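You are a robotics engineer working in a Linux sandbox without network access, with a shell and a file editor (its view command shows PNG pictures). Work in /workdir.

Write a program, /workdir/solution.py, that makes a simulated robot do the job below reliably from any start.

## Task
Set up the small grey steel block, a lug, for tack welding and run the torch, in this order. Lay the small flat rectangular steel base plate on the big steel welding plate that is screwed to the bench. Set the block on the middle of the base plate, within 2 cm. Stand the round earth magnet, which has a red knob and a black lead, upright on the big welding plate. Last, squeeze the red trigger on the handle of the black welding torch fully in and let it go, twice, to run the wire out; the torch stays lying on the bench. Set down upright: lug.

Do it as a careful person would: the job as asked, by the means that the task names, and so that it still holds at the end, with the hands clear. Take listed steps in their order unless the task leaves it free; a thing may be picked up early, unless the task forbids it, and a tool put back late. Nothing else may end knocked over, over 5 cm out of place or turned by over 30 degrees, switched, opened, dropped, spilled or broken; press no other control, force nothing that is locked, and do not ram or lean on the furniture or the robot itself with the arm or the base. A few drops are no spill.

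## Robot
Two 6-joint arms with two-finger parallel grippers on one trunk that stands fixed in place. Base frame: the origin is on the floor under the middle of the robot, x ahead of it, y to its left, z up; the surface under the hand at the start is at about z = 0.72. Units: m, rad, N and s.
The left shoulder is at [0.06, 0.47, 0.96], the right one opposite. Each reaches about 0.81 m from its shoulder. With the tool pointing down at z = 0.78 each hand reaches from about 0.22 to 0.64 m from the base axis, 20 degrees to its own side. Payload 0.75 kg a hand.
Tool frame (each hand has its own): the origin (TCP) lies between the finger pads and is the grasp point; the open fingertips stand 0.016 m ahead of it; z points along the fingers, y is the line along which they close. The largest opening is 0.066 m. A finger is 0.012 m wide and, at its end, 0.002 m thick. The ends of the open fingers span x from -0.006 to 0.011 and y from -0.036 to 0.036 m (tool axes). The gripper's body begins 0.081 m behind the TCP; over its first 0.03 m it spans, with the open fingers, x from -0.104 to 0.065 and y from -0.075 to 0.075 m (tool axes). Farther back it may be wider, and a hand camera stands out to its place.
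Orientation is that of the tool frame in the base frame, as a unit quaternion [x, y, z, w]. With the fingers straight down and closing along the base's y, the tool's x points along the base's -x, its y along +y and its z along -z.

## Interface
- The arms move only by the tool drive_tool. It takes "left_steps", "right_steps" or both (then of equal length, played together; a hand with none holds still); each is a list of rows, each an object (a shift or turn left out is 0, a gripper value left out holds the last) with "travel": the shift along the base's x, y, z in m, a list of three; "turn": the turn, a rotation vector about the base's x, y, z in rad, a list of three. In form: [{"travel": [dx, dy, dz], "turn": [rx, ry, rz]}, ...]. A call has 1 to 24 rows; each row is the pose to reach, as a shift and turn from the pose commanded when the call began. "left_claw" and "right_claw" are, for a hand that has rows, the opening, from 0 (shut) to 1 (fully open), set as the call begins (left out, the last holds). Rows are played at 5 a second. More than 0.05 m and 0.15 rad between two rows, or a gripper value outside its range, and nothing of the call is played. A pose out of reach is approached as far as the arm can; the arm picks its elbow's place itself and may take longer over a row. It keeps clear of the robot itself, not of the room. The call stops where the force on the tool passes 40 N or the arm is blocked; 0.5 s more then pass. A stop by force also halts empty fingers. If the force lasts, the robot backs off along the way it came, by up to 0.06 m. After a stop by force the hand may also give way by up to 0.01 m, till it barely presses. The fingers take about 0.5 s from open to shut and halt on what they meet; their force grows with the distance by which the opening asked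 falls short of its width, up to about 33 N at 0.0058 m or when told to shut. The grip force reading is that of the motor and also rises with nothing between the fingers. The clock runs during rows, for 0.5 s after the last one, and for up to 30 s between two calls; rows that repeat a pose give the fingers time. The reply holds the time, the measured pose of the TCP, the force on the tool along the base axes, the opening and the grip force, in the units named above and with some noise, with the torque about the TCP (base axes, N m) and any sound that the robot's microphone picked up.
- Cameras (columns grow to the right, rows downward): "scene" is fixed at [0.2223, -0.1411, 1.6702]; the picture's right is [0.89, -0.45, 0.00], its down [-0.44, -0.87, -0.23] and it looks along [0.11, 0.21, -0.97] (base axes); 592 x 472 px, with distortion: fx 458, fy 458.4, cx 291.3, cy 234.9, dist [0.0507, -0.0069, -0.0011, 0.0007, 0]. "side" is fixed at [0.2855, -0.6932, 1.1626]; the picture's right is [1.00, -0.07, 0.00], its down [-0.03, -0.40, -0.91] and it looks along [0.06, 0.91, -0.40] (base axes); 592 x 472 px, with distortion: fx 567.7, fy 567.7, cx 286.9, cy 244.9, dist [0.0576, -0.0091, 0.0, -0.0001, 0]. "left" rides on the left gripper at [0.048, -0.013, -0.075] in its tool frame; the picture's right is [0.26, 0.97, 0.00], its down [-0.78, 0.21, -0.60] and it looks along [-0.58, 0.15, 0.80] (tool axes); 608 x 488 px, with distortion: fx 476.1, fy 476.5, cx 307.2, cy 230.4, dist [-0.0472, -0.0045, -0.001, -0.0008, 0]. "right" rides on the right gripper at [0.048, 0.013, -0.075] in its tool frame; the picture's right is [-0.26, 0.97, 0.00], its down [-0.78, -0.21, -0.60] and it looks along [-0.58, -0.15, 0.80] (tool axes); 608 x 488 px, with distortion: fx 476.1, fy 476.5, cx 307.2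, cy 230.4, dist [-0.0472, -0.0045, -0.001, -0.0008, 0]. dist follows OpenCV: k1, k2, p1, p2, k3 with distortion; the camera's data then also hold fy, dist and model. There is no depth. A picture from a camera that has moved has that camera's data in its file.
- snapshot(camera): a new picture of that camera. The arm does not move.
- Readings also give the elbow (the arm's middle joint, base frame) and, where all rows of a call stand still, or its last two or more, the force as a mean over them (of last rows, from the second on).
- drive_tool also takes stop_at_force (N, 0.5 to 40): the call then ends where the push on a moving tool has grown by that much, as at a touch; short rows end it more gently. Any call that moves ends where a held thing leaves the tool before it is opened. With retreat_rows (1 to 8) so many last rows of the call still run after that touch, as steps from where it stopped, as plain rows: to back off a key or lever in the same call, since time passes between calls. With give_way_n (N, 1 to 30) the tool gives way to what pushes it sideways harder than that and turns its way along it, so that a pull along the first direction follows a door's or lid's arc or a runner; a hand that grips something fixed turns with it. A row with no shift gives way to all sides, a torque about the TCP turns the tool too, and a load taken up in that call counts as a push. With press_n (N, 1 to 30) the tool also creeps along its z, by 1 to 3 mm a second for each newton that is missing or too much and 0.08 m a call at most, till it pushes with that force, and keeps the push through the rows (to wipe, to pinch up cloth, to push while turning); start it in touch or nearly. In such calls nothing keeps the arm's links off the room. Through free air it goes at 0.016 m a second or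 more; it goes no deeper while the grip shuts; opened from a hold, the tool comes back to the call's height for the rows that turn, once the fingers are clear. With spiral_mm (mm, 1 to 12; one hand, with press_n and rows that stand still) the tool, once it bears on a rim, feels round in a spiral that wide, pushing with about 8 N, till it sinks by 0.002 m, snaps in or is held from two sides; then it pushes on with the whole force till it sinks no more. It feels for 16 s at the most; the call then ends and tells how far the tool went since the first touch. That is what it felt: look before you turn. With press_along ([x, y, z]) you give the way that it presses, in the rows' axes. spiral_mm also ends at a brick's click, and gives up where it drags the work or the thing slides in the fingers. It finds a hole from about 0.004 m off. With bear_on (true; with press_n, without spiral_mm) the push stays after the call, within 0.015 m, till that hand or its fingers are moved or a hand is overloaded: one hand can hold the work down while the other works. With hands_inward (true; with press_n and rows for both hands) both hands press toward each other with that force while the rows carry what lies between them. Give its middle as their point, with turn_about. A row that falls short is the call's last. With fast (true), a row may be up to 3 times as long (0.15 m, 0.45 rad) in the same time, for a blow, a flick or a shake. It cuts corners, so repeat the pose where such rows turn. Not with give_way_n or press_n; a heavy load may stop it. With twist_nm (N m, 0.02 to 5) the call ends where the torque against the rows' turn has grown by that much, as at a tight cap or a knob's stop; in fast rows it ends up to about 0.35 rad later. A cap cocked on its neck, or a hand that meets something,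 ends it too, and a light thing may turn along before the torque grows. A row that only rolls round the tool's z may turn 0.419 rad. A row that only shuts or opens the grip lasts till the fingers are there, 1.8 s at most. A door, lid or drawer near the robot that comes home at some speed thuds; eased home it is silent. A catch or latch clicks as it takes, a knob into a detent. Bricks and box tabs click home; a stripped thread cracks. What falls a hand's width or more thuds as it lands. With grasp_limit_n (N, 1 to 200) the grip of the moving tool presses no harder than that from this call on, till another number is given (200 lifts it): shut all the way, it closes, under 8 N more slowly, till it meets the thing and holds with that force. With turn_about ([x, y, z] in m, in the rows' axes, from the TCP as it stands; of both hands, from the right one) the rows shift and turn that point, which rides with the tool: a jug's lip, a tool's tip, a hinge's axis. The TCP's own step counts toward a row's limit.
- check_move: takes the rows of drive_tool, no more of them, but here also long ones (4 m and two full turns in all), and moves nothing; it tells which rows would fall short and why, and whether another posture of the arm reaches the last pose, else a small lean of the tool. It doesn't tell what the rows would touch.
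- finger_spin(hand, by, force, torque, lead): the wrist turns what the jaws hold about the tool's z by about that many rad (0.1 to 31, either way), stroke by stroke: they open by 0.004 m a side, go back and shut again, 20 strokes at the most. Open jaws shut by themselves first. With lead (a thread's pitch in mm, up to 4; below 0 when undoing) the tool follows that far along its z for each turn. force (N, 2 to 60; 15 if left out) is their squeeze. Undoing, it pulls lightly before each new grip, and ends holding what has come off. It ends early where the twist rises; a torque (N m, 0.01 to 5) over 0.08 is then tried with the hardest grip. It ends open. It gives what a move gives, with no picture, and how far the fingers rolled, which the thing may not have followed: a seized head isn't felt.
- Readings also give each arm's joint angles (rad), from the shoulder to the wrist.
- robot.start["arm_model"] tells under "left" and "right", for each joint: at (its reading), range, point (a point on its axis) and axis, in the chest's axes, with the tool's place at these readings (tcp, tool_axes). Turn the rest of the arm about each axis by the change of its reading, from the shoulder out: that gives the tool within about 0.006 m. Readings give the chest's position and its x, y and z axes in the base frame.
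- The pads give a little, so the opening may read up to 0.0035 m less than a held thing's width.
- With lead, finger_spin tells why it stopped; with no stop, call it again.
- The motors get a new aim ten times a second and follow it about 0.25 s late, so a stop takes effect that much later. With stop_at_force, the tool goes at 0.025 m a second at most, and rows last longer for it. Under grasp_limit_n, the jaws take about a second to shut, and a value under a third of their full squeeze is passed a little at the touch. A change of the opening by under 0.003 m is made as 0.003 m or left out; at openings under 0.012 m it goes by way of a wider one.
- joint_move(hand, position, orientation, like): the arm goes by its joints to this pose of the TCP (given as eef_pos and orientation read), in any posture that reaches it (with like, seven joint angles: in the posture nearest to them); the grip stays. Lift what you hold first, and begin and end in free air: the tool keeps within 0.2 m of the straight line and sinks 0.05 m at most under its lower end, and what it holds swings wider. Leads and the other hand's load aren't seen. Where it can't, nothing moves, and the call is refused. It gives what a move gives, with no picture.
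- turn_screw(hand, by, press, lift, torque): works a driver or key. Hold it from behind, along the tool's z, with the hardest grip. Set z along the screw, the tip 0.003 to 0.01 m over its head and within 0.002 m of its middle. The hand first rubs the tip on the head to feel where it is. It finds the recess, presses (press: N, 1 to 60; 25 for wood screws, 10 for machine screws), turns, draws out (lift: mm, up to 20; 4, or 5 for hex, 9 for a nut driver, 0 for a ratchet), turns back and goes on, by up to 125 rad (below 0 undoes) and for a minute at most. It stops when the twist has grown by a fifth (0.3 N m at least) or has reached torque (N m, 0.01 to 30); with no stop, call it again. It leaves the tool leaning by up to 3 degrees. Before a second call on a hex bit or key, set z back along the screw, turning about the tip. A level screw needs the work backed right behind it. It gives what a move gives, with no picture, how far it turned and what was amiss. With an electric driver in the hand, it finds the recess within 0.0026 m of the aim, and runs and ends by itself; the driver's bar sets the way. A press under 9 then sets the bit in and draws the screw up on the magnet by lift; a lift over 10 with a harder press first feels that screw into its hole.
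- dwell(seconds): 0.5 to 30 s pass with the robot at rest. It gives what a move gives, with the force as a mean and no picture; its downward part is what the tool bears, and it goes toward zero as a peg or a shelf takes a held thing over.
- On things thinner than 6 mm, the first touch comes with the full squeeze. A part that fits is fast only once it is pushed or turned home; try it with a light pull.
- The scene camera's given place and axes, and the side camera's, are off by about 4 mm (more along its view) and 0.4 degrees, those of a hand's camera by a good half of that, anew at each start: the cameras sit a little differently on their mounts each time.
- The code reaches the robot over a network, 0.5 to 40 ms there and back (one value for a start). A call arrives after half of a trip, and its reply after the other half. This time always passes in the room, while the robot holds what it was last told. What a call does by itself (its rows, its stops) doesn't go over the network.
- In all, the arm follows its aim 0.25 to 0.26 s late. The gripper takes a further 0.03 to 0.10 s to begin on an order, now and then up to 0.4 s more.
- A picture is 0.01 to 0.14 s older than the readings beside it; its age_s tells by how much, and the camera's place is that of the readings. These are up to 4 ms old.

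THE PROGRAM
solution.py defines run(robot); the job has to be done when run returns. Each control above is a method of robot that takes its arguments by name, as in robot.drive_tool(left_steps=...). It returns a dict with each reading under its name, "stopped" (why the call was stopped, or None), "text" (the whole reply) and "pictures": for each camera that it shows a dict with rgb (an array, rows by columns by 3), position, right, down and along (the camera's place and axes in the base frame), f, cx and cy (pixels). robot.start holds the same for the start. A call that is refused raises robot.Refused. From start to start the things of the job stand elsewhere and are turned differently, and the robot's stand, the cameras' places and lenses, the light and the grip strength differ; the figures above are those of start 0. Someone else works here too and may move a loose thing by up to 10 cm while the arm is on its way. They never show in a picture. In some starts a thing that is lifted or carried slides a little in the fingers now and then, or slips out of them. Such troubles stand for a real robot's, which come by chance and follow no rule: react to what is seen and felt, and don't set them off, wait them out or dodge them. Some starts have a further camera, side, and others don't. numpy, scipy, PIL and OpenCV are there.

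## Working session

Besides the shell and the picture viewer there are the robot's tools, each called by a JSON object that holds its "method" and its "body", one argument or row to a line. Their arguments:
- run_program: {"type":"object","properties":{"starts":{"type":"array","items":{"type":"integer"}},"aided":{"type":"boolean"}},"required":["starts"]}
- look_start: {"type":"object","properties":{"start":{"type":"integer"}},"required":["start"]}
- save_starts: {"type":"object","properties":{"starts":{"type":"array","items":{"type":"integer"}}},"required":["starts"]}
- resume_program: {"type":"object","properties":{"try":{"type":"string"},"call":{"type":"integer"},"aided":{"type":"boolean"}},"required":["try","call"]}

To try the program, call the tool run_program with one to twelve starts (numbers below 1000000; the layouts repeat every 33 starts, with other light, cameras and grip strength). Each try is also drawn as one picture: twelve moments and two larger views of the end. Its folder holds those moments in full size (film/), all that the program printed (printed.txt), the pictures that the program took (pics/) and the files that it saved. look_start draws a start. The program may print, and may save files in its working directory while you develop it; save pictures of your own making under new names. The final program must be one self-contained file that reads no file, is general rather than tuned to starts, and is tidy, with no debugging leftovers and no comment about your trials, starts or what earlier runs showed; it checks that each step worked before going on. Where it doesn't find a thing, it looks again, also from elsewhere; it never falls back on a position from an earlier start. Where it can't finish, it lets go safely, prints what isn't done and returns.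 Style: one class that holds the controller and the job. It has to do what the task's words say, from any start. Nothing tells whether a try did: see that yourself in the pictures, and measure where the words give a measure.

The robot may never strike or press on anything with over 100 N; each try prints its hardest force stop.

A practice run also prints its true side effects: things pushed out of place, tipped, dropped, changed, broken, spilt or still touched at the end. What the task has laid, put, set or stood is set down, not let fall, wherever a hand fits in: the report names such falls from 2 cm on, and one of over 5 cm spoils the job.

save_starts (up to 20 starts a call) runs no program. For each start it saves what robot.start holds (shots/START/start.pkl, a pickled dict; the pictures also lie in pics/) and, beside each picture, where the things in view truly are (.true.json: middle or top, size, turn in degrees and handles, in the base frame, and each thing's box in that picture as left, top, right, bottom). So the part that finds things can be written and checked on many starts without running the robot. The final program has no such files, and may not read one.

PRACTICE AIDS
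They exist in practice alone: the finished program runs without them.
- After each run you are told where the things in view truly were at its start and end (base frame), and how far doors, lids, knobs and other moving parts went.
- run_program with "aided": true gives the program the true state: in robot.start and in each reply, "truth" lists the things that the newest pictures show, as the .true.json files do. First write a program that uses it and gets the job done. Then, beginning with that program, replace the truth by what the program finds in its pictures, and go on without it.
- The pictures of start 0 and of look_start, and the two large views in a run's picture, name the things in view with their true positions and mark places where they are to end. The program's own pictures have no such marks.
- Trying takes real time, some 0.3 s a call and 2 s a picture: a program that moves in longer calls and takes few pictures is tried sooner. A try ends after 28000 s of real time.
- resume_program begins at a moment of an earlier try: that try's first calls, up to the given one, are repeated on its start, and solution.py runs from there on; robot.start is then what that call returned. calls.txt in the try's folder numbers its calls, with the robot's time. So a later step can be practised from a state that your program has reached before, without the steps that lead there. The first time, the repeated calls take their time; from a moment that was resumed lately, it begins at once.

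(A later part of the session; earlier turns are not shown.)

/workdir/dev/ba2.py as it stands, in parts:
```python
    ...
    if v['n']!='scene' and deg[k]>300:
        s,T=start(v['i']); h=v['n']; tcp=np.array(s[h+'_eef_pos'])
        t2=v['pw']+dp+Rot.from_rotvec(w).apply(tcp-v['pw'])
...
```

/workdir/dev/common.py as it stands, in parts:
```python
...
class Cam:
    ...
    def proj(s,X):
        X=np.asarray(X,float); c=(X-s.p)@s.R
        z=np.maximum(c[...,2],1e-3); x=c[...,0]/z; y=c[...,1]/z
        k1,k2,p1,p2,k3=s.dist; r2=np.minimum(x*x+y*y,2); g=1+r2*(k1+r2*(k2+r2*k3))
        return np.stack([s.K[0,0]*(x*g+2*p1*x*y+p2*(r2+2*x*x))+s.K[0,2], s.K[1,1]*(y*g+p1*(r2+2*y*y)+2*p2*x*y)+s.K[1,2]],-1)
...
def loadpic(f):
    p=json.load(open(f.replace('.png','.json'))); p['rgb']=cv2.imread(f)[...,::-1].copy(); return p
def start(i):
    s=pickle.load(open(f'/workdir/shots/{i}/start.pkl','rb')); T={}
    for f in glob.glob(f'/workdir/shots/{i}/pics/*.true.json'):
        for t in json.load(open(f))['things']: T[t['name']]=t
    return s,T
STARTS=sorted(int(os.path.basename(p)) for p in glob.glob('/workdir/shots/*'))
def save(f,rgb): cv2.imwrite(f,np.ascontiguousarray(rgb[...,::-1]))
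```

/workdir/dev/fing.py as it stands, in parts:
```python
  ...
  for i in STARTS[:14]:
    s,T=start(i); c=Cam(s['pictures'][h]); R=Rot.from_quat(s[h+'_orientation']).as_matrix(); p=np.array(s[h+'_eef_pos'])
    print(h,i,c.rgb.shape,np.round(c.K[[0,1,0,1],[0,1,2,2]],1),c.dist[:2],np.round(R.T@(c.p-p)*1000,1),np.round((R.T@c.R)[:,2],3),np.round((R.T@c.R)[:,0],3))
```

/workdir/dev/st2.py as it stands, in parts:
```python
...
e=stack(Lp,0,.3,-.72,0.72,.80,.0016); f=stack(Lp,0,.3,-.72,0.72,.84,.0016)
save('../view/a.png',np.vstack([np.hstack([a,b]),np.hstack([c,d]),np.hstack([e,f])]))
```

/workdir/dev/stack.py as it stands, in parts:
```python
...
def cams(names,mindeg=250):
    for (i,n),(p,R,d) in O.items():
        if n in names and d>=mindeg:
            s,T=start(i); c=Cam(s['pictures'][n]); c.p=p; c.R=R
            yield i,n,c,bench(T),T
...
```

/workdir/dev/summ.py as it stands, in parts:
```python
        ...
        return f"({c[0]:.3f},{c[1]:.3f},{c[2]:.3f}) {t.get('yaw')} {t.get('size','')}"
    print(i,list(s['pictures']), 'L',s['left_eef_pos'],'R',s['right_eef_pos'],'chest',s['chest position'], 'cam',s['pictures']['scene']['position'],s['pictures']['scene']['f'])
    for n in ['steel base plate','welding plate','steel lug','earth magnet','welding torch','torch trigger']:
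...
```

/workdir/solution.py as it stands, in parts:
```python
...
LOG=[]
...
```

View /workdir/view/a.png

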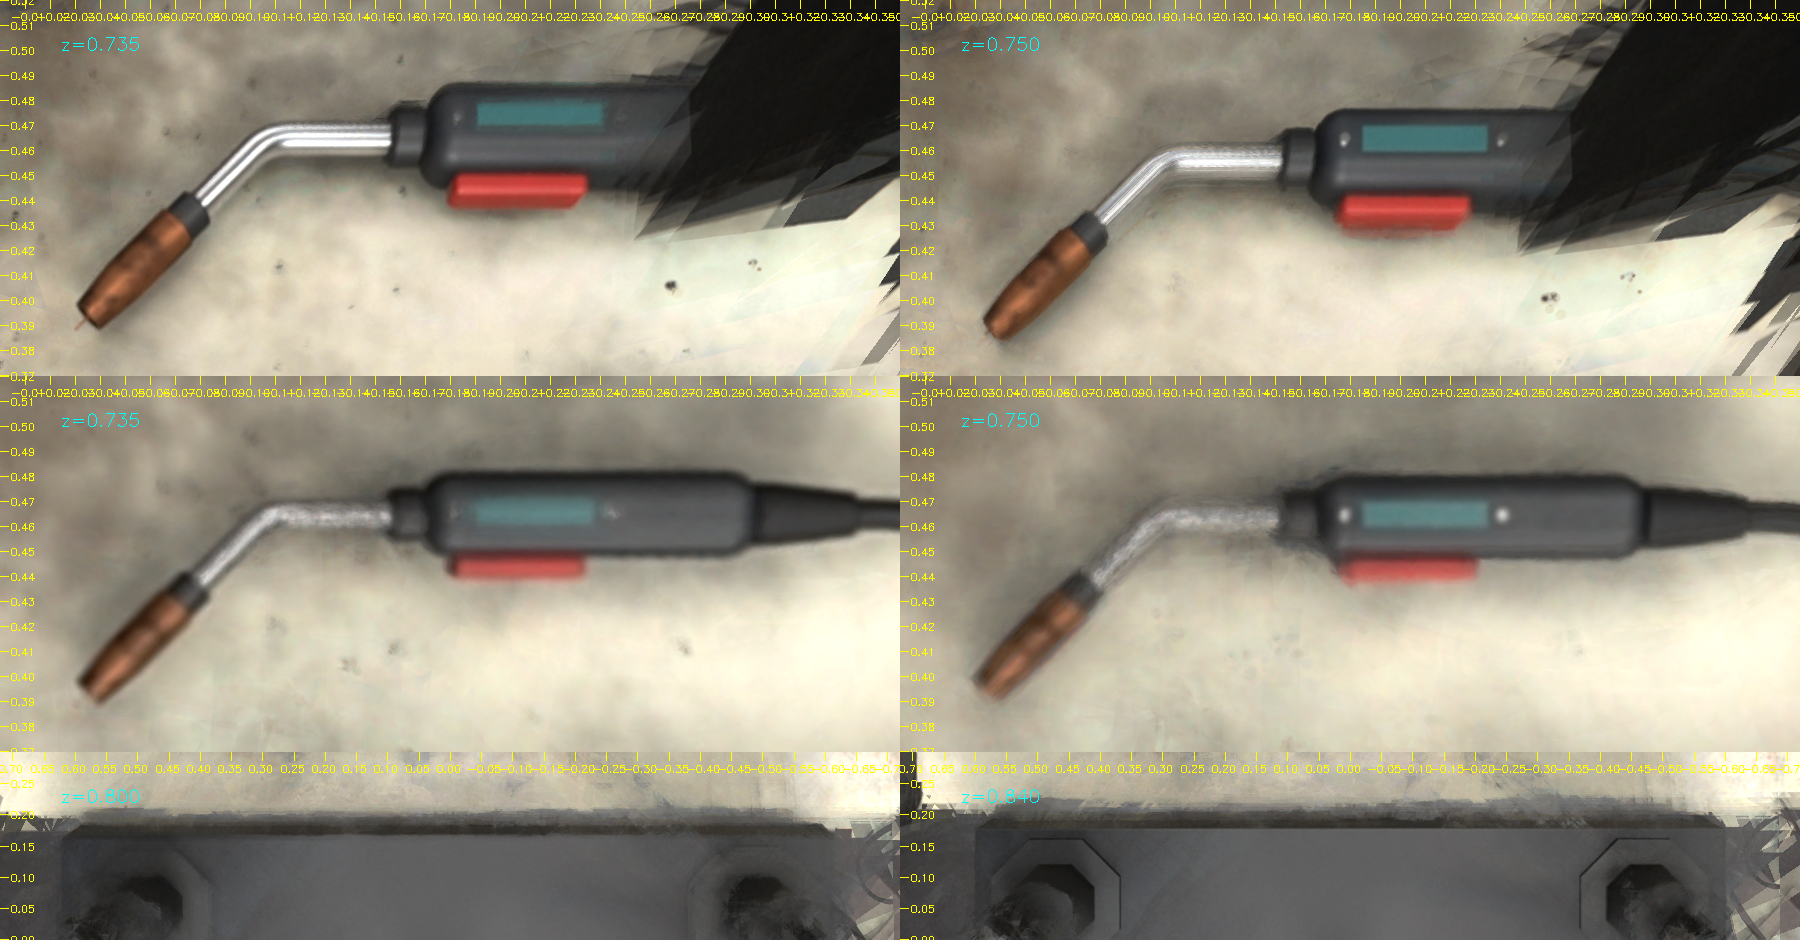

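```bash
cd /workdir/dev; cat > grip.py <<'E'
from common import *
# rectify side/scene pictures onto planes of the tool frame
items=[]
for i in STARTS:
    s,T=start(i)
    for h in ['left','right']:
        R=Rot.from_quat(s[h+'_orientation']).as_matrix(); p=np.array(s[h+'_eef_pos'])
        c=Cam(s['pictures']['side']); d=R.T@(c.p-(p-0.1*R[:,2])); dist=np.linalg.norm(d); d/=dist
        uv=c.proj(np.array([p+0.02*R[:,2],p-0.17*R[:,2]]))
        if (uv>10).all() and (uv[:,0]<580).all(): items.append((i,h,d,dist,c,R,p))
def rect(it,ax):
    i,h,d,dist,c,R,p=it
    a,z=np.meshgrid(np.arange(-.14,.14,.0005),np.arange(-.24,.03,.0005))
    P=np.zeros(a.shape+(3,)); P[...,ax]=a; P[...,2]=z
    uv=c.proj(P@R.T+p).astype(np.float32); o=cv2.remap(c.rgb,uv[...,0],uv[...,1],cv2.INTER_CUBIC)
    o=(255*(o/255.)**.55).astype(np.uint8)
    for v in np.arange(-.12,.13,.02):
        u=int((v+.14)/.0005); cv2.line(o,(u,530),(u,540),(255,255,0)); cv2.putText(o,'%d'%round(v*1000),(u-12,526),0,.35,(255,255,0))
        for w in np.arange(-.22,.03,.02): cv2.circle(o,(u,int((w+.24)/.0005)),1,(255,0,0),-1)
    for v in np.arange(-.22,.03,.02):
        u=int((v+.24)/.0005); cv2.putText(o,'%d'%round(v*1000),(0,u+4),0,.35,(255,255,0))
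    cv2.putText(o,f'{i} {h} {"xy"[ax]} {np.round(d,2)}',(50,14),0,.45,(0,255,255))
    return o
A=sorted(items,key=lambda t:-abs(t[2][1]))[:3]; B=sorted(items,key=lambda t:-abs(t[2][0]))[:3]
save('../view/a.png',np.vstack([np.hstack([rect(t,0) for t in A]),np.hstack([rect(t,1) for t in B])]))
E
python3 grip.py
```

```text
(no output)
```

View /workdir/view/a.png

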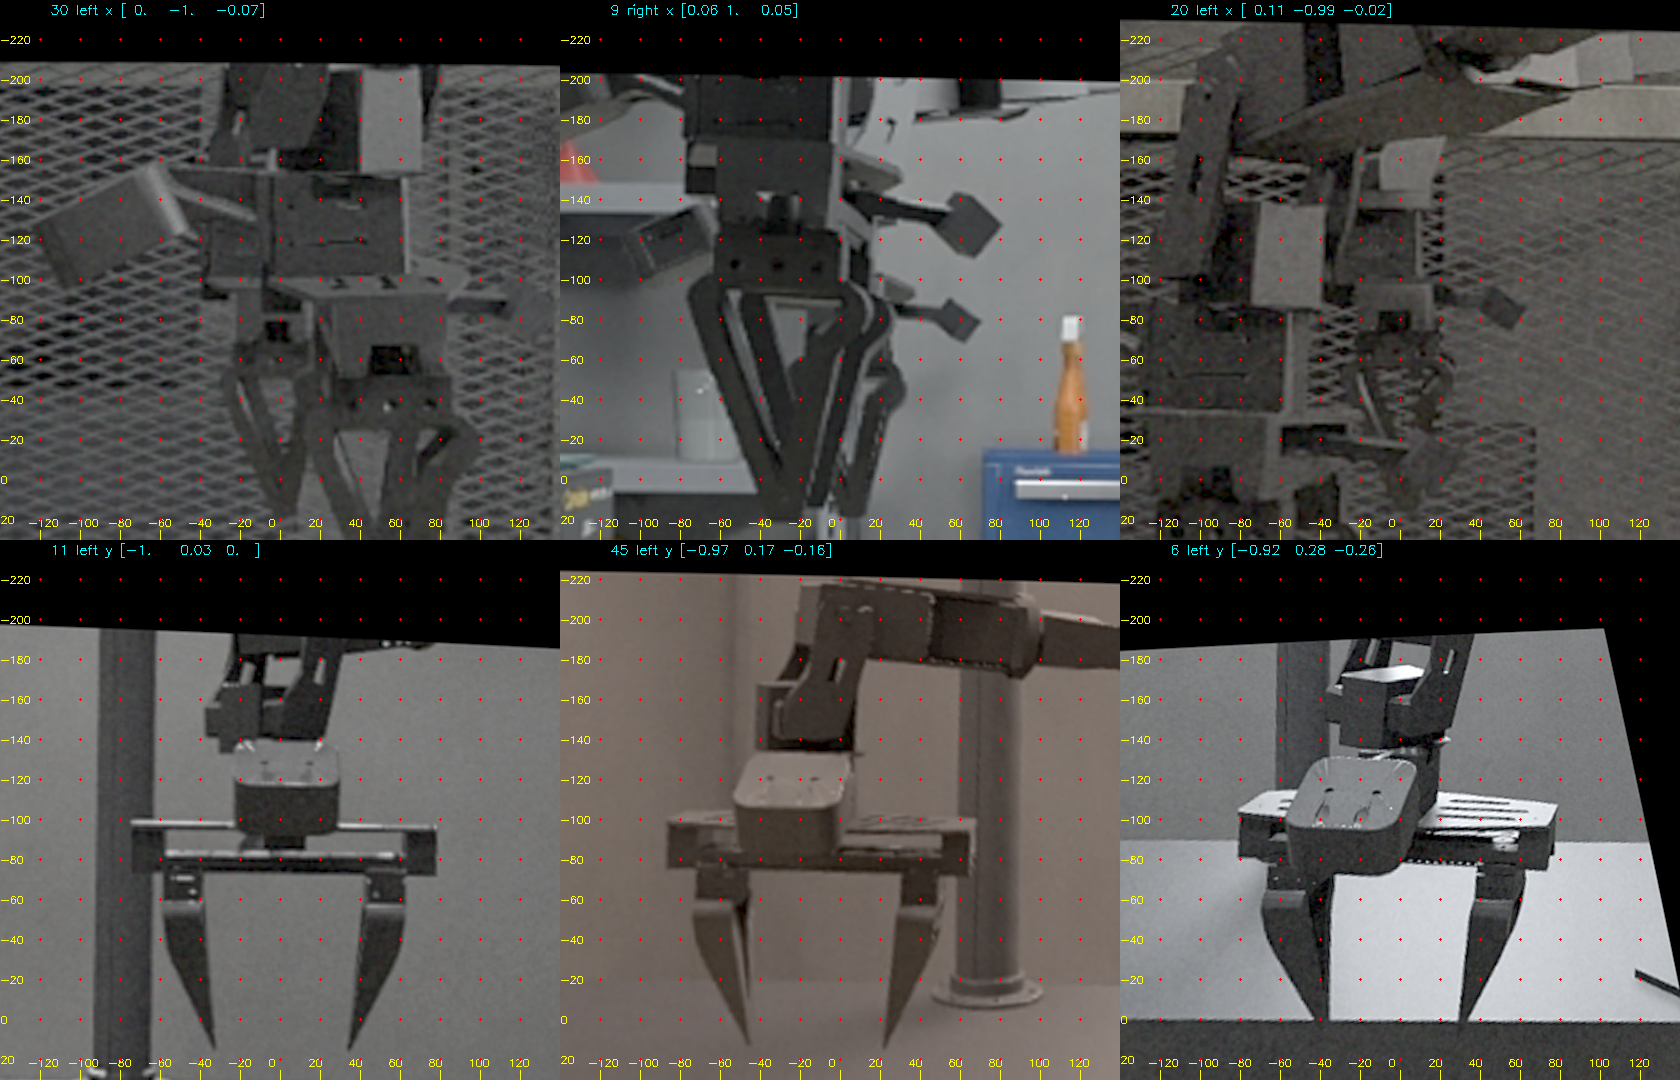

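```bash
cd /workdir; cat > dev/kin.py <<'E'
import numpy as np
from scipy.spatial.transform import Rotation as Rot
SH={'left':np.array([.06,.47,.96]),'right':np.array([.06,-.47,.96])}
L1,L2,L3=0.3059,0.300,0.1997
C=np.array([[0,0,1.],[0,1,0],[-1,0,0]])
def ik(h,p,R):
    d=p-L3*R[:,2]-SH[h]; az=np.arctan2(d[1],d[0]); D=np.linalg.norm(d); el=np.arctan2(d[2],np.hypot(d[0],d[1]))
    e1=el+np.arccos(np.clip((L1**2+D*D-L2**2)/(2*L1*D),-1,1)); e2=el-np.arccos(np.clip((L2**2+D*D-L1**2)/(2*L2*D),-1,1))
    F=Rot.from_euler('ZY',[az,-e2]).as_matrix()
    w=Rot.from_matrix(F.T@R@C.T).as_euler('XYX')
    return np.array([az,-e1,e1-e2,*w])
def fk(h,q):
    A=Rot.from_euler('ZY',q[:2]).as_matrix(); F=Rot.from_euler('ZY',[q[0],q[1]+q[2]]).as_matrix()
    R=F@Rot.from_euler('XYX',q[3:]).as_matrix()@C
    return SH[h]+L1*A[:,0]+L2*F[:,0]+L3*R[:,2],R
def down(yaw,lean=0):
    return (Rot.from_euler('z',yaw,degrees=True)*Rot.from_euler('y',-lean,degrees=True)*Rot.from_quat([0,1,0,0])).as_matrix()
E
cat dev/kin.py > solution.py; cat >> solution.py <<'E'
import pickle
np.set_printoptions(suppress=True,linewidth=200)
def run(robot):
    st={'r':robot.start}; LOG=[]
    def pose(h):
        r=st['r']; return np.array(r[h+'_eef_pos']), Rot.from_quat(r[h+'_orientation']).as_matrix()
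    cmd={h:pose(h) for h in SH}
    def rep(h,tag):
        r=st['r']; p1,R1=pose(h); q=ik(h,p1,R1); qc=ik(h,*cmd[h])
        LOG.append((tag,h,q,qc,r['clock']))
        print(tag,'t',r['clock'],'err',np.round((p1-cmd[h][0])*1000,1),'dq mrad',np.round((q-qc)*1000,1),'q',np.round(q,3),'F',r[h+'_contact_force'],r['stopped'])
    def go(h,p,R,hold=0,v=0.035,tag='go'):
        p0,R0=cmd[h]
        d=np.array(p)-p0; w=Rot.from_matrix(R@R0.T).as_rotvec()
        n=int(max(1,np.ceil(np.linalg.norm(d)/v),np.ceil(np.linalg.norm(w)/0.12)))
        rows=[{'travel':(d*k/n).tolist(),'turn':(w*k/n).tolist()} for k in list(range(1,n+1))+[n]*hold]
        st['r']=robot.drive_tool(**{h+'_steps':rows}); cmd[h]=(np.array(p,float),R); rep(h,tag)
    def dw(h,t=0.5):
        st['r']=robot.dwell(seconds=t); rep(h,'  dwell')
    print(ik('left',*pose('left')),robot.start['left_joint angles']); print(ik('right',*pose('right')),robot.start['right_joint angles'])
    go('right',[0.33,-0.35,1.0],down(0))
    h='left'
    for x,y,yaw,lean in [(.22,.07,90,0),(.24,.07,90,0),(.25,.07,90,0),(.26,.07,90,0),(.27,.07,90,0),(.28,.07,90,0),(.2,.07,0,0),(.22,.07,0,0),(.24,.07,0,0),(.26,.07,0,0),(.22,.07,0,-20),(.19,.07,0,-30)]:
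        p0,R0=cmd[h]; w=Rot.from_matrix(down(-yaw,lean)@R0.T).as_rotvec().tolist()
        r=robot.check_move(left_steps=[{'travel':(np.array([.35,y,.8])-p0).tolist(),'turn':w},{'travel':(np.array([x,y,.738])-p0).tolist(),'turn':w}])
        print(x,yaw,lean,r['text'])
    go(h,[0.33,0.08,0.86],down(-30))
    for k in range(4): dw(h)
    dw(h,3)
    for k in range(8): go(h,cmd[h][0]+[0,0,-.003],cmd[h][1],tag='z-')
    dw(h); dw(h,2)
    for k in range(8): go(h,cmd[h][0]+[0,0,.003],cmd[h][1],tag='z+')
    for k in range(8): go(h,cmd[h][0]+[.002,0,0],cmd[h][1],tag='x+')
    for k in range(8): go(h,cmd[h][0]+[-.002,0,0],cmd[h][1],tag='x-')
    for k in range(3): go(h,cmd[h][0],cmd[h][1],tag='0')
    go(h,[0.33,0.08,0.90],down(-30)); dw(h)
    go(h,[0.33,0.08,0.80],down(-30),v=.005); dw(h); dw(h,2)
    go(h,[0.55,0.15,0.85],down(-30)); dw(h); dw(h); dw(h,2)
    for k in range(8): go(h,cmd[h][0]+[0,0,-.003],cmd[h][1],tag='z-')
    dw(h); dw(h,2)
    pickle.dump(LOG,open('log.pkl','wb'))
E
```

```text
(no output)
```

{"method": "run_program", "body": {
  "starts": [0],
  "aided": true
}}

```text
start 0: the program ran to its end; ended at 67 s after 75 calls; force stops 0; side effects: none; picture: runs/004_start0/film.png
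truly, at the start (base frame, m): steel base plate middle [0.292, 0.04, 0.724], turned 98.0 degrees; welding plate top [0.55, 0.24, 0.732], turned -90.0 degrees; steel lug middle [0.308, 0.267, 0.735], turned 147.0 degrees; steel base plate top top [0.292, 0.04, 0.728], turned 98.0 degrees; earth magnet middle [0.577, -0.094, 0.743], turned 29.0 degrees; torch trigger middle [0.444, -0.207, 0.735], slid to -0.0 (shut 0.0, open 0.005); welding torch middle [0.435, -0.186, 0.735], turned -90.0 degrees; drive wheel middle [0.65, -0.165, 0.85], turned to 0.0 degrees (shut 0.0, open 360.0); bench grinder start button middle [0.572, -0.249, 0.765], slid to -0.0 (shut 0.0, open 0.005); pliers middle [0.552, 0.477, 0.728], turned 5.0 degrees; earth lead middle [0.565, -0.267, 0.736]; bench grinder stop button middle [0.572, -0.293, 0.765], slid to -0.0 (shut 0.0, open 0.005); wire brush middle [0.535, 0.565, 0.74], turned 0.0 degrees
truly, at the end (base frame, m): steel base plate middle [0.292, 0.04, 0.724], turned 98.0 degrees; welding plate top [0.55, 0.24, 0.732], turned -90.0 degrees; steel lug middle [0.308, 0.267, 0.735], turned 147.0 degrees; steel base plate top top [0.292, 0.04, 0.728], turned 98.0 degrees; earth magnet middle [0.577, -0.094, 0.743], turned 29.0 degrees; torch trigger middle [0.444, -0.207, 0.735], slid to -0.0 (shut 0.0, open 0.005); angle iron offcut middle [0.775, 0.15, 0.735], turned -96.0 degrees; welder power switch middle [0.529, -0.556, 0.841], turned to 90.0 degrees (shut 0.0, open 90.0); welding torch middle [0.435, -0.186, 0.735], turned -90.0 degrees; drive wheel middle [0.65, -0.165, 0.85], turned to 0.0 degrees (shut 0.0, open 360.0); quench pot middle [0.785, -0.075, 0.773], turned -90.0 degrees; pliers middle [0.552, 0.477, 0.728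], turned 5.0 degrees; bench grinder stop button middle [0.572, -0.293, 0.765], slid to -0.0 (shut 0.0, open 0.005); bench grinder start button middle [0.572, -0.249, 0.765], slid to -0.0 (shut 0.0, open 0.005); earth lead middle [0.565, -0.267, 0.736]; trigger mode switch middle [0.528, -0.664, 0.841], turned to 0.0 degrees (shut 0.0, open 90.0)
truly, parts that move: torch trigger slides from 0 (shut) to 5 (open) mm: -0 at the start, -0 to -0 on the way, -0 at the end; drive wheel turns from 0 (shut) to 360 (open) degrees: 0 at the start, 0 to 0 on the way, 0 at the end; bench grinder start button slides from 0 (shut) to 5 (open) mm: -0 at the start, -0 to -0 on the way, -0 at the end; bench grinder stop button slides from 0 (shut) to 5 (open) mm: -0 at the start, -0 to -0 on the way, -0 at the end; welder power switch turns from 0 (shut) to 90 (open) degrees: 90 at the start, 90 to 90 on the way, 90 at the end; trigger mode switch turns from 0 (shut) to 90 (open) degrees: 0 at the start, 0 to 0 on the way, 0 at the end
.7 -20.7  14.5  -3.   -6.3   0.8] q [-0.963 -0.764  1.349 -0.003  0.973 -0.441] F [2.5, -3.6, 6.4] None
  dwell t 48.2 err [0.  1.2 5.8] dq mrad [  2.5 -20.5  15.7  -3.   -7.8   0.6] q [-0.963 -0.764  1.35  -0.003  0.972 -0.441] F [2.6, -3.7, 5.6] None
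  dwell t 50.8 err [-0.1  1.5  5.1] dq mrad [  2.6 -18.5  14.7  -2.7  -5.9   0.5] q [-0.963 -0.762  1.349 -0.003  0.974 -0.441] F [1.2, -1.3, 4.9] None
go t 52.8 err [-3.3  1.7  0.5] dq mrad [  1.7 -25.   47.1  -7.  -20.2  -3.7] q [-0.577 -0.389  0.475 -0.007  1.486 -0.059] F [-28.7, 17.8, -1.6] None
  dwell t 53.8 err [-2.9  1.5  0.4] dq mrad [  1.8 -21.7  41.1  -7.  -17.4  -1.2] q [-0.577 -0.386  0.469 -0.007  1.489 -0.056] F [-27.7, 17.0, -1.2] None
  dwell t 54.8 err [-2.8  1.5  0.5] dq mrad [  1.9 -21.2  39.7  -7.  -16.6  -3.5] q [-0.577 -0.385  0.468 -0.007  1.49  -0.058] F [-26.1, 17.1, -1.7] None
  dwell t 57.3 err [-2.4  1.6  0.4] dq mrad [  2.2 -21.9  41.3  -6.3 -19.4  -3.3] q [-0.576 -0.386  0.47  -0.006  1.487 -0.058] F [-21.2, 14.0, -0.5] None
z- t 58.0 err [-1.9  1.2  3.4] dq mrad [  3.2 -23.4  34.3  -9.5 -14.   -2. ] q [-0.575 -0.386  0.469 -0.01   1.484 -0.057] F [0.2, -0.4, 5.1] None
z- t 58.8 err [-1.6  1.   2.8] dq mrad [  3.2 -20.3  30.4  -9.5 -13.2  -1.9] q [-0.575 -0.381  0.472 -0.01   1.477 -0.057] F [-5.4, 3.6, 4.2] None
z- t 59.5 err [-1.2  0.8  3.1] dq mrad [  3.1 -20.   28.7  -8.9 -13.7  -2. ] q [-0.575 -0.379  0.477 -0.009  1.468 -0.057] F [2.8, -1.4, 4.4] None
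z- t 60.2 err [-0.9  0.7  4.2] dq mrad [  3.  -21.2  27.5  -8.3 -13.2  -2.1] q [-0.576 -0.378  0.481 -0.008  1.46  -0.057] F [6.6, -4.5, 5.8] None
z- t 60.9 err [-0.7  0.5  4. ] dq mrad [  3.1 -16.5  18.9  -8.9  -7.4  -1.9] q [-0.575 -0.371  0.478 -0.009  1.458 -0.057] F [4.4, -3.3, 5.3] None
z- t 61.8 err [-1.2  0.9  2.9] dq mrad [  3.2 -20.   29.5  -9.  -14.5  -1.7] q [-0.575 -0.372  0.494 -0.009  1.443 -0.057] F [7.5, -5.5, 5.6] None
z- t 62.5 err [-0.9  0.7  4.7] dq mrad [  3.  -21.6  26.7  -8.3 -12.   -1.9] q [-0.576 -0.371  0.497 -0.008  1.438 -0.057] F [3.9, -1.8, 5.8] None
z- t 63.2 err [-0.6  0.7  4.7] dq mrad [  3.3 -20.   23.4  -8.3 -10.4  -1.6] q [-0.575 -0.367  0.498 -0.008  1.432 -0.057] F [6.1, -4.6, 6.1] None
  dwell t 64.2 err [-0.8  0.8  4.3] dq mrad [  3.2 -21.1  27.   -8.3 -12.8  -1.6] q [-0.575 -0.368  0.502 -0.008  1.43  -0.057] F [5.1, -3.0, 5.2] None
  dwell t 66.7 err [-1.2  1.1  3.4] dq mrad [  3.3 -23.6  35.   -8.3 -18.3  -1.5] q [-0.575 -0.37   0.51  -0.008  1.425 -0.056] F [2.4, -2.1, 4.2] None
```

```bash
cd /workdir; cat $(ls -d runs/* | tail -1)/printed.txt | cut -c1-220
```

```text
[-0.46923196 -1.16855981  1.30226927 -0.00003231  1.446031   -0.4652278 ] [0.469, 0.206, 0.0, 1.497, 0.002, 1.449, 0.466]
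[ 0.94579815 -0.89414735  1.00643752 -0.00099015  1.4701263   0.94590338] [0.944, 0.482, 0.0, 1.201, 0.002, 1.471, 0.942]
go t 2.2 err [3.7 4.  2.6] dq mrad [  2.6  18.1 -27.3   7.1  14.9   1.1] q [ 0.421 -1.543  1.757  0.007  1.363  0.419] F [14.6, 6.4, 1.9] None
0.22 90 0 left hand would fall short: row 2 (row 2: the arm would meet the robot's body; short by 0.035 m and 0.0 rad; no clear posture reaches the last pose from here; it does with the tool turned by [0.0, 0.524, -0.017
0.24 90 0 left hand would fall short: row 2 (row 2: the arm would meet the robot's body; short by 0.015 m and 0.0 rad; no clear posture reaches the last pose from here; it does with the tool turned by [0.0, 0.262, 0.0] r
0.25 90 0 left hand would fall short: row 2 (row 2: the arm would meet the robot's body; short by 0.004 m and 0.0 rad; no clear posture reaches the last pose from here; it does with the tool turned by [0.0, 0.262, 0.0] r
0.26 90 0 every row is in reach
0.27 90 0 every row is in reach
0.28 90 0 every row is in reach
0.2 0 0 left hand would fall short: row 2 (row 2: the arm would meet the robot's body; short by 0.041 m and 0.0 rad; no clear posture reaches the last pose from here; it does with the tool turned by [0.0, 0.524, 0.0] rad
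0.22 0 0 left hand would fall short: row 2 (row 2: the arm would meet the robot's body; short by 0.024 m and 0.0 rad; no clear posture reaches the last pose from here; it does with the tool turned by [0.0, 0.262, 0.0] ra
0.24 0 0 left hand would fall short: row 2 (row 2: the arm would meet the robot's body; short by 0.005 m and 0.0 rad; no clear posture reaches the last pose from here; it does with the tool turned by [-0.192, 0.192, 0.0]
0.26 0 0 every row is in reach
0.22 0 -20 every row is in reach
0.19 0 -30 every row is in reach
go t 4.4 err [-1.9  5.   3. ] dq mrad [  3.3 -19.4  22.7  -1.4  -1.8  -7.9] q [-0.962 -0.863  1.31  -0.001  1.125 -0.45 ] F [-9.5, 14.3, 1.1] None
  dwell t 5.5 err [-1.   3.4  2.2] dq mrad [  3.  -14.3  16.9  -1.7  -3.8  -4.2] q [-0.962 -0.858  1.304 -0.002  1.123 -0.446] F [-9.1, 13.8, 1.8] None
  dwell t 6.5 err [-0.8  3.2  2.3] dq mrad [  3.1 -13.6  15.3  -1.7  -3.   -4.1] q [-0.962 -0.857  1.302 -0.002  1.124 -0.446] F [-9.1, 12.8, 0.2] None
  dwell t 7.5 err [-0.7  2.9  2.4] dq mrad [  3.6 -13.6  14.9  -3.4  -3.9  -2.9] q [-0.962 -0.857  1.302 -0.003  1.123 -0.445] F [-8.0, 11.5, 0.6] None
  dwell t 8.5 err [-0.7  3.   2.6] dq mrad [  3.7 -14.2  15.1  -3.4  -3.5  -2.8] q [-0.962 -0.858  1.302 -0.003  1.124 -0.444] F [-7.4, 11.3, 0.2] None
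  dwell t 12.0 err [-0.5  2.5  2.7] dq mrad [  3.4 -12.7  12.2  -3.4  -2.1  -3. ] q [-0.962 -0.856  1.299 -0.003  1.125 -0.445] F [-4.8, 8.4, 1.0] None
z- t 12.7 err [0.2 1.5 4.8] dq mrad [  3.  -14.7   8.   -2.2  -0.2  -2.1] q [-0.962 -0.854  1.299 -0.002  1.119 -0.444] F [-1.0, 1.8, 4.6] None
z- t 13.4 err [0.8 0.3 6.1] dq mrad [  2.8 -16.1   5.7  -2.7  -2.1  -2. ] q [-0.962 -0.851  1.299 -0.003  1.109 -0.444] F [2.5, -2.7, 6.7] None
z- t 14.2 err [0.7 0.5 6.5] dq mrad [  2.8 -17.5   6.6  -2.7  -1.7  -1.9] q [-0.962 -0.847  1.303 -0.003  1.102 -0.444] F [2.9, -3.0, 7.1] None
z- t 14.9 err [0.6 0.6 7.2] dq mrad [  2.8 -19.    6.8  -2.8  -0.3  -2. ] q [-0.962 -0.844  1.307 -0.003  1.096 -0.444] F [3.1, -3.2, 7.0] None
z- t 15.6 err [0.5 0.6 6.8] dq mrad [  2.7 -20.4  10.8  -3.   -5.7  -1.9] q [-0.963 -0.841  1.314 -0.003  1.083 -0.444] F [3.3, -3.2, 6.0] None
z- t 16.3 err [0.8 0.7 6.5] dq mrad [  3.3 -18.1   7.8  -2.8  -2.3  -1.4] q [-0.962 -0.834  1.313 -0.003  1.079 -0.443] F [2.9, -3.5, 5.6] None
z- t 17.0 err [0.3 1.  6.5] dq mrad [  2.8 -19.8  10.8  -2.8  -3.6  -1.9] q [-0.962 -0.831  1.319 -0.003  1.07  -0.444] F [2.9, -2.9, 6.5] None
z- t 17.8 err [0.2 1.3 6.7] dq mrad [  2.9 -21.1  12.5  -2.8  -4.   -1.7] q [-0.962 -0.827  1.323 -0.003  1.062 -0.443] F [3.2, -3.6, 5.9] None
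  dwell t 18.8 err [0.  1.4 6.4] dq mrad [  2.6 -19.5  10.8  -2.5  -1.   -2.2] q [-0.963 -0.826  1.322 -0.003  1.065 -0.444] F [2.0, -2.8, 5.7] None
  dwell t 21.3 err [-0.5  1.8  5.8] dq mrad [  2.2 -20.4  14.6  -2.5  -4.   -2.5] q [-0.963 -0.827  1.326 -0.003  1.062 -0.444] F [1.4, -1.5, 4.7] None
z+ t 22.0 err [-0.6  1.9  2.6] dq mrad [  2.2 -15.6  18.1  -2.5 -12.3  -4.5] q [-0.963 -0.827  1.326 -0.003  1.061 -0.446] F [-0.7, 0.4, 2.4] None
z+ t 22.7 err [-1.6  3.4 -0.7] dq mrad [  2.5  -9.8  20.1  -3.2 -10.1  -1.9] q [-0.963 -0.826  1.326 -0.003  1.071 -0.444] F [-4.0, 6.6, -1.5] None
z+ t 23.4 err [-2.4  4.4 -3.8] dq mrad [  1.5  -4.5  22.5  -1.  -10.8  -4.1] q [-0.964 -0.825  1.325 -0.001  1.078 -0.446] F [-7.1, 8.3, -2.3] None
z+ t 24.2 err [-3.2  5.4 -6.6] dq mrad [  2.3  -0.5  25.8  -3.6 -12.3  -2. ] q [-0.963 -0.826  1.326 -0.004  1.084 -0.444] F [-7.0, 9.8, -3.8] None
z+ t 24.9 err [-3.3  5.7 -8.5] dq mrad [ 2.3  4.9 23.5 -3.1 -9.7 -2.3] q [-0.963 -0.825  1.32  -0.003  1.094 -0.444] F [-4.7, 8.1, -4.3] None
z+ t 25.6 err [ -3.8   6.1 -10.7] dq mrad [  1.8   8.   26.1  -2.8 -12.6  -2.4] q [-0.963 -0.827  1.32  -0.003  1.099 -0.444] F [-4.7, 7.3, -5.7] None
z+ t 26.3 err [ -3.9   6.3 -12.4] dq mrad [  2.3  12.4  24.7  -4.  -11.2  -1.3] q [-0.963 -0.827  1.315 -0.004  1.108 -0.443] F [-2.9, 4.8, -7.2] None
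z+ t 27.1 err [ -4.2   6.7 -14.9] dq mrad [  1.6  17.   25.9  -2.  -12.9  -3. ] q [-0.964 -0.826  1.313 -0.002  1.114 -0.445] F [-3.0, 3.6, -8.0] None
x+ t 27.8 err [ -5.2   5.5 -13.1] dq mrad [-1.  14.5 23.4 -3.7 -9.2 -2.9] q [-0.963 -0.825  1.304 -0.004  1.12  -0.441] F [-3.7, 3.9, -7.0] None
x+ t 28.5 err [ -4.7   5.  -10.8] dq mrad [-0.5  9.5 23.5 -4.1 -9.9 -2.2] q [-0.959 -0.827  1.298 -0.004  1.122 -0.437] F [-4.8, 4.9, -7.0] None
x+ t 29.2 err [-5.1  4.7 -9.5] dq mrad [ -2.6   5.6  25.4  -1.2 -11.1  -5.6] q [-0.958 -0.827  1.294 -0.001  1.124 -0.437] F [-5.7, 6.1, -6.0] None
x+ t 29.9 err [-4.4  4.3 -7.5] dq mrad [ -1.1   2.2  23.9  -3.1 -10.2  -3.3] q [-0.953 -0.827  1.286 -0.003  1.128 -0.431] F [-7.2, 9.5, -4.5] None
x+ t 30.7 err [-4.4  4.4 -6.7] dq mrad [ -0.9  -1.1  26.6  -3.3 -12.5  -3. ] q [-0.949 -0.827  1.282 -0.003  1.128 -0.428] F [-7.8, 9.0, -3.9] None
x+ t 31.4 err [-4.4  3.9 -4.5] dq mrad [ -1.3  -4.9  25.2  -3.6 -10.1  -3.4] q [-0.946 -0.827  1.275 -0.004  1.133 -0.425] F [-8.5, 11.0, -3.4] None
x+ t 32.1 err [-3.6  3.2 -2.2] dq mrad [-1.2 -7.8 21.9 -2.5 -8.2 -6.2] q [-0.943 -0.826  1.265 -0.002  1.138 -0.424] F [-10.3, 12.5, -1.6] None
x+ t 32.9 err [-3.3  3.6 -1.2] dq mrad [ -0.1 -11.5  24.8  -2.8 -10.1  -2.5] q [-0.938 -0.826  1.261 -0.003  1.139 -0.417] F [-10.6, 12.6, -0.9] None
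x- t 33.6 err [-1.2  3.5 -1.1] dq mrad [ 3.3 -7.5 17.3 -2.8 -6.7  0.9] q [-0.938 -0.826  1.26  -0.003  1.14  -0.417] F [-7.9, 10.9, -1.3] None
x- t 34.3 err [ 0.6  3.3 -1.1] dq mrad [ 6.1 -3.7 10.6 -2.8 -3.8  3.7] q [-0.939 -0.826  1.26  -0.003  1.14  -0.417] F [2.4, -0.8, 1.6] None
x- t 35.0 err [ 0.2  2.4 -1.7] dq mrad [ 4.8 -0.4  6.9 -4.2 -1.9  3.1] q [-0.943 -0.826  1.263 -0.004  1.139 -0.421] F [7.4, -9.3, 2.5] None
x- t 35.7 err [ 0.   2.9 -3. ] dq mrad [ 5.   1.7  8.1 -3.9 -2.3  3.1] q [-0.947 -0.828  1.27  -0.004  1.135 -0.425] F [7.9, -10.3, 1.7] None
x- t 36.5 err [ 0.   3.1 -4.7] dq mrad [ 5.1  5.4  7.8 -3.6 -3.   3.1] q [-0.95  -0.827  1.276 -0.004  1.132 -0.428] F [9.8, -11.2, 0.5] None
x- t 37.2 err [-0.4  2.7 -5.8] dq mrad [ 3.3  8.1  7.1 -2.  -3.8  2.6] q [-0.955 -0.828  1.282 -0.002  1.129 -0.432] F [9.6, -12.9, 0.1] None
x- t 37.9 err [-0.3  3.5 -7.6] dq mrad [ 4.8 13.5  4.6 -2.9  0.7  4.4] q [-0.957 -0.826  1.286 -0.003  1.13  -0.434] F [9.5, -14.1, -0.4] None
x- t 38.6 err [-1.1  3.9 -9.6] dq mrad [ 3.8 15.8  7.9 -2.7 -2.2  3.4] q [-0.961 -0.828  1.295 -0.003  1.125 -0.438] F [11.6, -14.9, -2.4] None
0 t 39.3 err [-1.3  4.  -9.7] dq mrad [ 3.6 15.4  9.  -2.7 -3.   3.2] q [-0.962 -0.828  1.296 -0.003  1.124 -0.438] F [11.4, -14.4, -1.3] None
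0 t 40.0 err [-1.4  4.1 -9.7] dq mrad [ 3.5 15.   9.8 -2.7 -3.3  3.1] q [-0.962 -0.828  1.297 -0.003  1.124 -0.439] F [11.0, -13.8, -1.6] None
0 t 40.8 err [-1.5  4.1 -9.7] dq mrad [ 3.4 14.8 10.1 -2.7 -3.4  2.9] q [-0.962 -0.829  1.297 -0.003  1.124 -0.439] F [9.6, -13.1, -1.2] None
go t 41.7 err [ -3.3   5.3 -17.5] dq mrad [  1.9  23.4  23.2  -3.  -12.3  -0.6] q [-0.963 -0.872  1.256 -0.003  1.222 -0.442] F [-0.8, 2.9, -8.2] None
  dwell t 42.7 err [ -3.4   5.6 -16.6] dq mrad [ 2.6 22.3 21.9 -4.4 -8.4  0.6] q [-0.963 -0.873  1.254 -0.004  1.226 -0.441] F [0.2, 1.5, -8.9] None
go t 47.2 err [0.2 1.1 6.2] dq mrad [  2.7 -20.7  14.5  -3.   -6.3   0.8] q [-0.963 -0.764  1.349 -0.003  0.973 -0.441] F [2.5, -3.6, 6.4] None
  dwell t 48.2 err [0.  1.2 5.8] dq mrad [  2.5 -20.5  15.7  -3.   -7.8   0.6] q [-0.963 -0.764  1.35  -0.003  0.972 -0.441] F [2.6, -3.7, 5.6] None
  dwell t 50.8 err [-0.1  1.5  5.1] dq mrad [  2.6 -18.5  14.7  -2.7  -5.9   0.5] q [-0.963 -0.762  1.349 -0.003  0.974 -0.441] F [1.2, -1.3, 4.9] None
go t 52.8 err [-3.3  1.7  0.5] dq mrad [  1.7 -25.   47.1  -7.  -20.2  -3.7] q [-0.577 -0.389  0.475 -0.007  1.486 -0.059] F [-28.7, 17.8, -1.6] None
  dwell t 53.8 err [-2.9  1.5  0.4] dq mrad [  1.8 -21.7  41.1  -7.  -17.4  -1.2] q [-0.577 -0.386  0.469 -0.007  1.489 -0.056] F [-27.7, 17.0, -1.2] None
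  dwell t 54.8 err [-2.8  1.5  0.5] dq mrad [  1.9 -21.2  39.7  -7.  -16.6  -3.5] q [-0.577 -0.385  0.468 -0.007  1.49  -0.058] F [-26.1, 17.1, -1.7] None
  dwell t 57.3 err [-2.4  1.6  0.4] dq mrad [  2.2 -21.9  41.3  -6.3 -19.4  -3.3] q [-0.576 -0.386  0.47  -0.006  1.487 -0.058] F [-21.2, 14.0, -0.5] None
z- t 58.0 err [-1.9  1.2  3.4] dq mrad [  3.2 -23.4  34.3  -9.5 -14.   -2. ] q [-0.575 -0.386  0.469 -0.01   1.484 -0.057] F [0.2, -0.4, 5.1] None
z- t 58.8 err [-1.6  1.   2.8] dq mrad [  3.2 -20.3  30.4  -9.5 -13.2  -1.9] q [-0.575 -0.381  0.472 -0.01   1.477 -0.057] F [-5.4, 3.6, 4.2] None
z- t 59.5 err [-1.2  0.8  3.1] dq mrad [  3.1 -20.   28.7  -8.9 -13.7  -2. ] q [-0.575 -0.379  0.477 -0.009  1.468 -0.057] F [2.8, -1.4, 4.4] None
z- t 60.2 err [-0.9  0.7  4.2] dq mrad [  3.  -21.2  27.5  -8.3 -13.2  -2.1] q [-0.576 -0.378  0.481 -0.008  1.46  -0.057] F [6.6, -4.5, 5.8] None
z- t 60.9 err [-0.7  0.5  4. ] dq mrad [  3.1 -16.5  18.9  -8.9  -7.4  -1.9] q [-0.575 -0.371  0.478 -0.009  1.458 -0.057] F [4.4, -3.3, 5.3] None
z- t 61.8 err [-1.2  0.9  2.9] dq mrad [  3.2 -20.   29.5  -9.  -14.5  -1.7] q [-0.575 -0.372  0.494 -0.009  1.443 -0.057] F [7.5, -5.5, 5.6] None
z- t 62.5 err [-0.9  0.7  4.7] dq mrad [  3.  -21.6  26.7  -8.3 -12.   -1.9] q [-0.576 -0.371  0.497 -0.008  1.438 -0.057] F [3.9, -1.8, 5.8] None
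z- t 63.2 err [-0.6  0.7  4.7] dq mrad [  3.3 -20.   23.4  -8.3 -10.4  -1.6] q [-0.575 -0.367  0.498 -0.008  1.432 -0.057] F [6.1, -4.6, 6.1] None
  dwell t 64.2 err [-0.8  0.8  4.3] dq mrad [  3.2 -21.1  27.   -8.3 -12.8  -1.6] q [-0.575 -0.368  0.502 -0.008  1.43  -0.057] F [5.1, -3.0, 5.2] None
  dwell t 66.7 err [-1.2  1.1  3.4] dq mrad [  3.3 -23.6  35.   -8.3 -18.3  -1.5] q [-0.575 -0.37   0.51  -0.008  1.425 -0.056] F [2.4, -2.1, 4.2] None
```

```bash
cd /workdir/dev; cat > t1.py <<'E'
from common import *
L=pickle.load(open('../runs/003_start0/log.pkl','rb'))
for e in L:
    if e['cam']!='left': continue
    s=e['state']; p=e['r']['pictures']['left']; c=Cam(p); R=Rot.from_quat(s['left_orientation']).as_matrix(); t=np.array(s['left_eef_pos'])
    print(np.round(R.T@(c.p-t)*1000,1),np.round((R.T@c.R)[:,2],4),np.round((R.T@c.R)[:,0],4),p['age_s'])
print(e['r']['taken'],e['r']['text'])
# close views of the magnet from the side cameras
ims=[]
for i in STARTS:
    s,T=start(i); m=np.array(T['earth magnet']['centre'])
    for n in ['side','right']:
        c=Cam(s['pictures'][n]); uv=c.proj(m); d=np.linalg.norm(m-c.p)
        if 40<uv[0]<550 and 40<uv[1]<430: ims.append((d/c.K[0,0]*(1 if n=='side' else 1.5),i,n,c,m))
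ims.sort(key=lambda t:t[0]); out=[]
for k,i,n,c,m in [t for t in ims if t[2]=='side'][:6]+[t for t in ims if t[2]=='right'][:2]:
    v=m-c.p; v/=np.linalg.norm(v); r=np.cross(v,[0,0,1]); r/=np.linalg.norm(r)
    a,z=np.meshgrid(np.arange(-.055,.055,.00025),np.arange(.05,-.05,-.00025)); P=m+a[...,None]*r+z[...,None]*[0,0,1]
    uv=c.proj(P).astype(np.float32); o=cv2.remap(c.rgb,uv[...,0],uv[...,1],cv2.INTER_CUBIC); o=(255*(o/255.)**.7).astype(np.uint8)
    for x in range(20,440,40):
        for y in range(0,400,40): cv2.circle(o,(x,y),1,(255,255,0),-1)
    cv2.putText(o,f'{i} {n} elev {np.degrees(np.arcsin(-v[2])):.0f}',(5,15),0,.5,(0,255,255)); out.append(o)
save('../view/a.png',np.vstack([np.hstack(out[:4]),np.hstack(out[4:])]))
E
python3 t1.py
```

```text
[ 47.1 -12.1 -75.2] [-0.578   0.1515  0.8018] [ 2.534e-01  9.674e-01 -2.000e-04] 0.046
[ 47.  -12.4 -75.5] [-0.5766  0.1528  0.8026] [ 0.2543  0.9671 -0.0014] 0.05
[ 46.8 -12.3 -75.2] [-0.577   0.1522  0.8025] [ 2.540e-01  9.672e-01 -8.000e-04] 0.032
[ 46.8 -12.4 -75.4] [-0.5771  0.1525  0.8023] [ 2.549e-01  9.670e-01 -4.000e-04] 0.045
[ 46.9 -12.1 -75.4] [-0.5761  0.1518  0.8032] [ 2.546e-01  9.670e-01 -1.000e-04] 0.048
[ 46.9 -12.3 -75.2] [-0.5778  0.1527  0.8018] [ 0.2539  0.9672 -0.0013] 0.028
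[ 46.9 -12.5 -75.5] [-0.5767  0.1532  0.8025] [ 0.2544  0.9671 -0.0018] 0.044
[ 47.4 -13.1 -75.3] [-0.5787  0.1526  0.8011] [ 0.2536  0.9673 -0.0011] 0.03
[ 48.1 -13.7 -75.3] [-0.5785  0.1514  0.8015] [ 2.528e-01  9.675e-01 -3.000e-04] 0.049
[ 48.1 -13.5 -75.4] [-0.5786  0.1511  0.8015] [0.254  0.9672 0.0011] 0.028
[ 47.8 -13.3 -75.4] [-0.5779  0.1492  0.8024] [0.2529 0.9675 0.0023] 0.038
[ 46.7 -12.5 -75.5] [-0.5767  0.1525  0.8026] [ 0.2538  0.9672 -0.0014] 0.024
[ 47.7 -11.8 -75.4] [-0.5763  0.1518  0.803 ] [ 0.2533  0.9674 -0.0011] 0.046
[ 47.  -11.9 -75.4] [-0.5758  0.1524  0.8032] [ 0.2538  0.9672 -0.0016] 0.021
 taken
```

View /workdir/view/a.png

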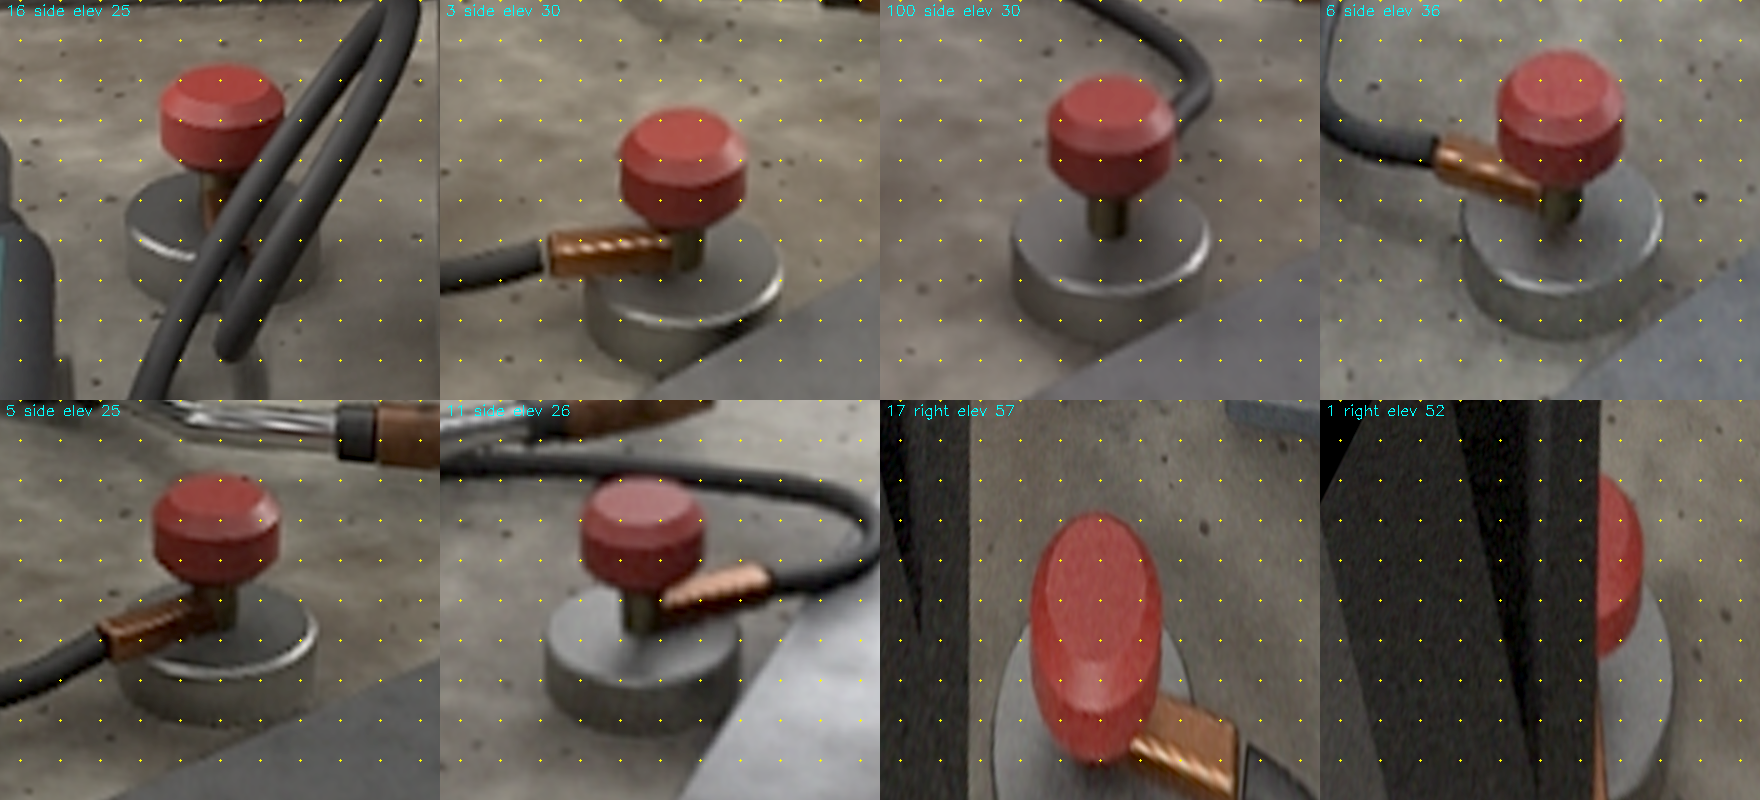

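```bash
cd /workdir/dev; cat > t2.py <<'E'
from common import *
def blue(rgb,s):
    f=cv2.GaussianBlur(rgb.astype(np.float32),(0,0),s)+6
    b=np.log(f[...,2])-0.5*np.log(f[...,0]*f[...,1])
    return cv2.resize(cv2.applyColorMap(np.clip(150+b*400,0,255).astype(np.uint8),cv2.COLORMAP_TURBO)[...,::-1],(592,472))
A=[blue(start(i)[0]['pictures']['scene']['rgb'],.8) for i in [2,4,18]]
B=[blue(loadpic(f'../runs/003_start0/pics/{k}_left.png')['rgb'],1.2) for k in ['044','048','051']]
save('../view/a.png',np.vstack([np.hstack(A),np.hstack(B)]))
E
python3 t2.py
```

```text
(no output)
```

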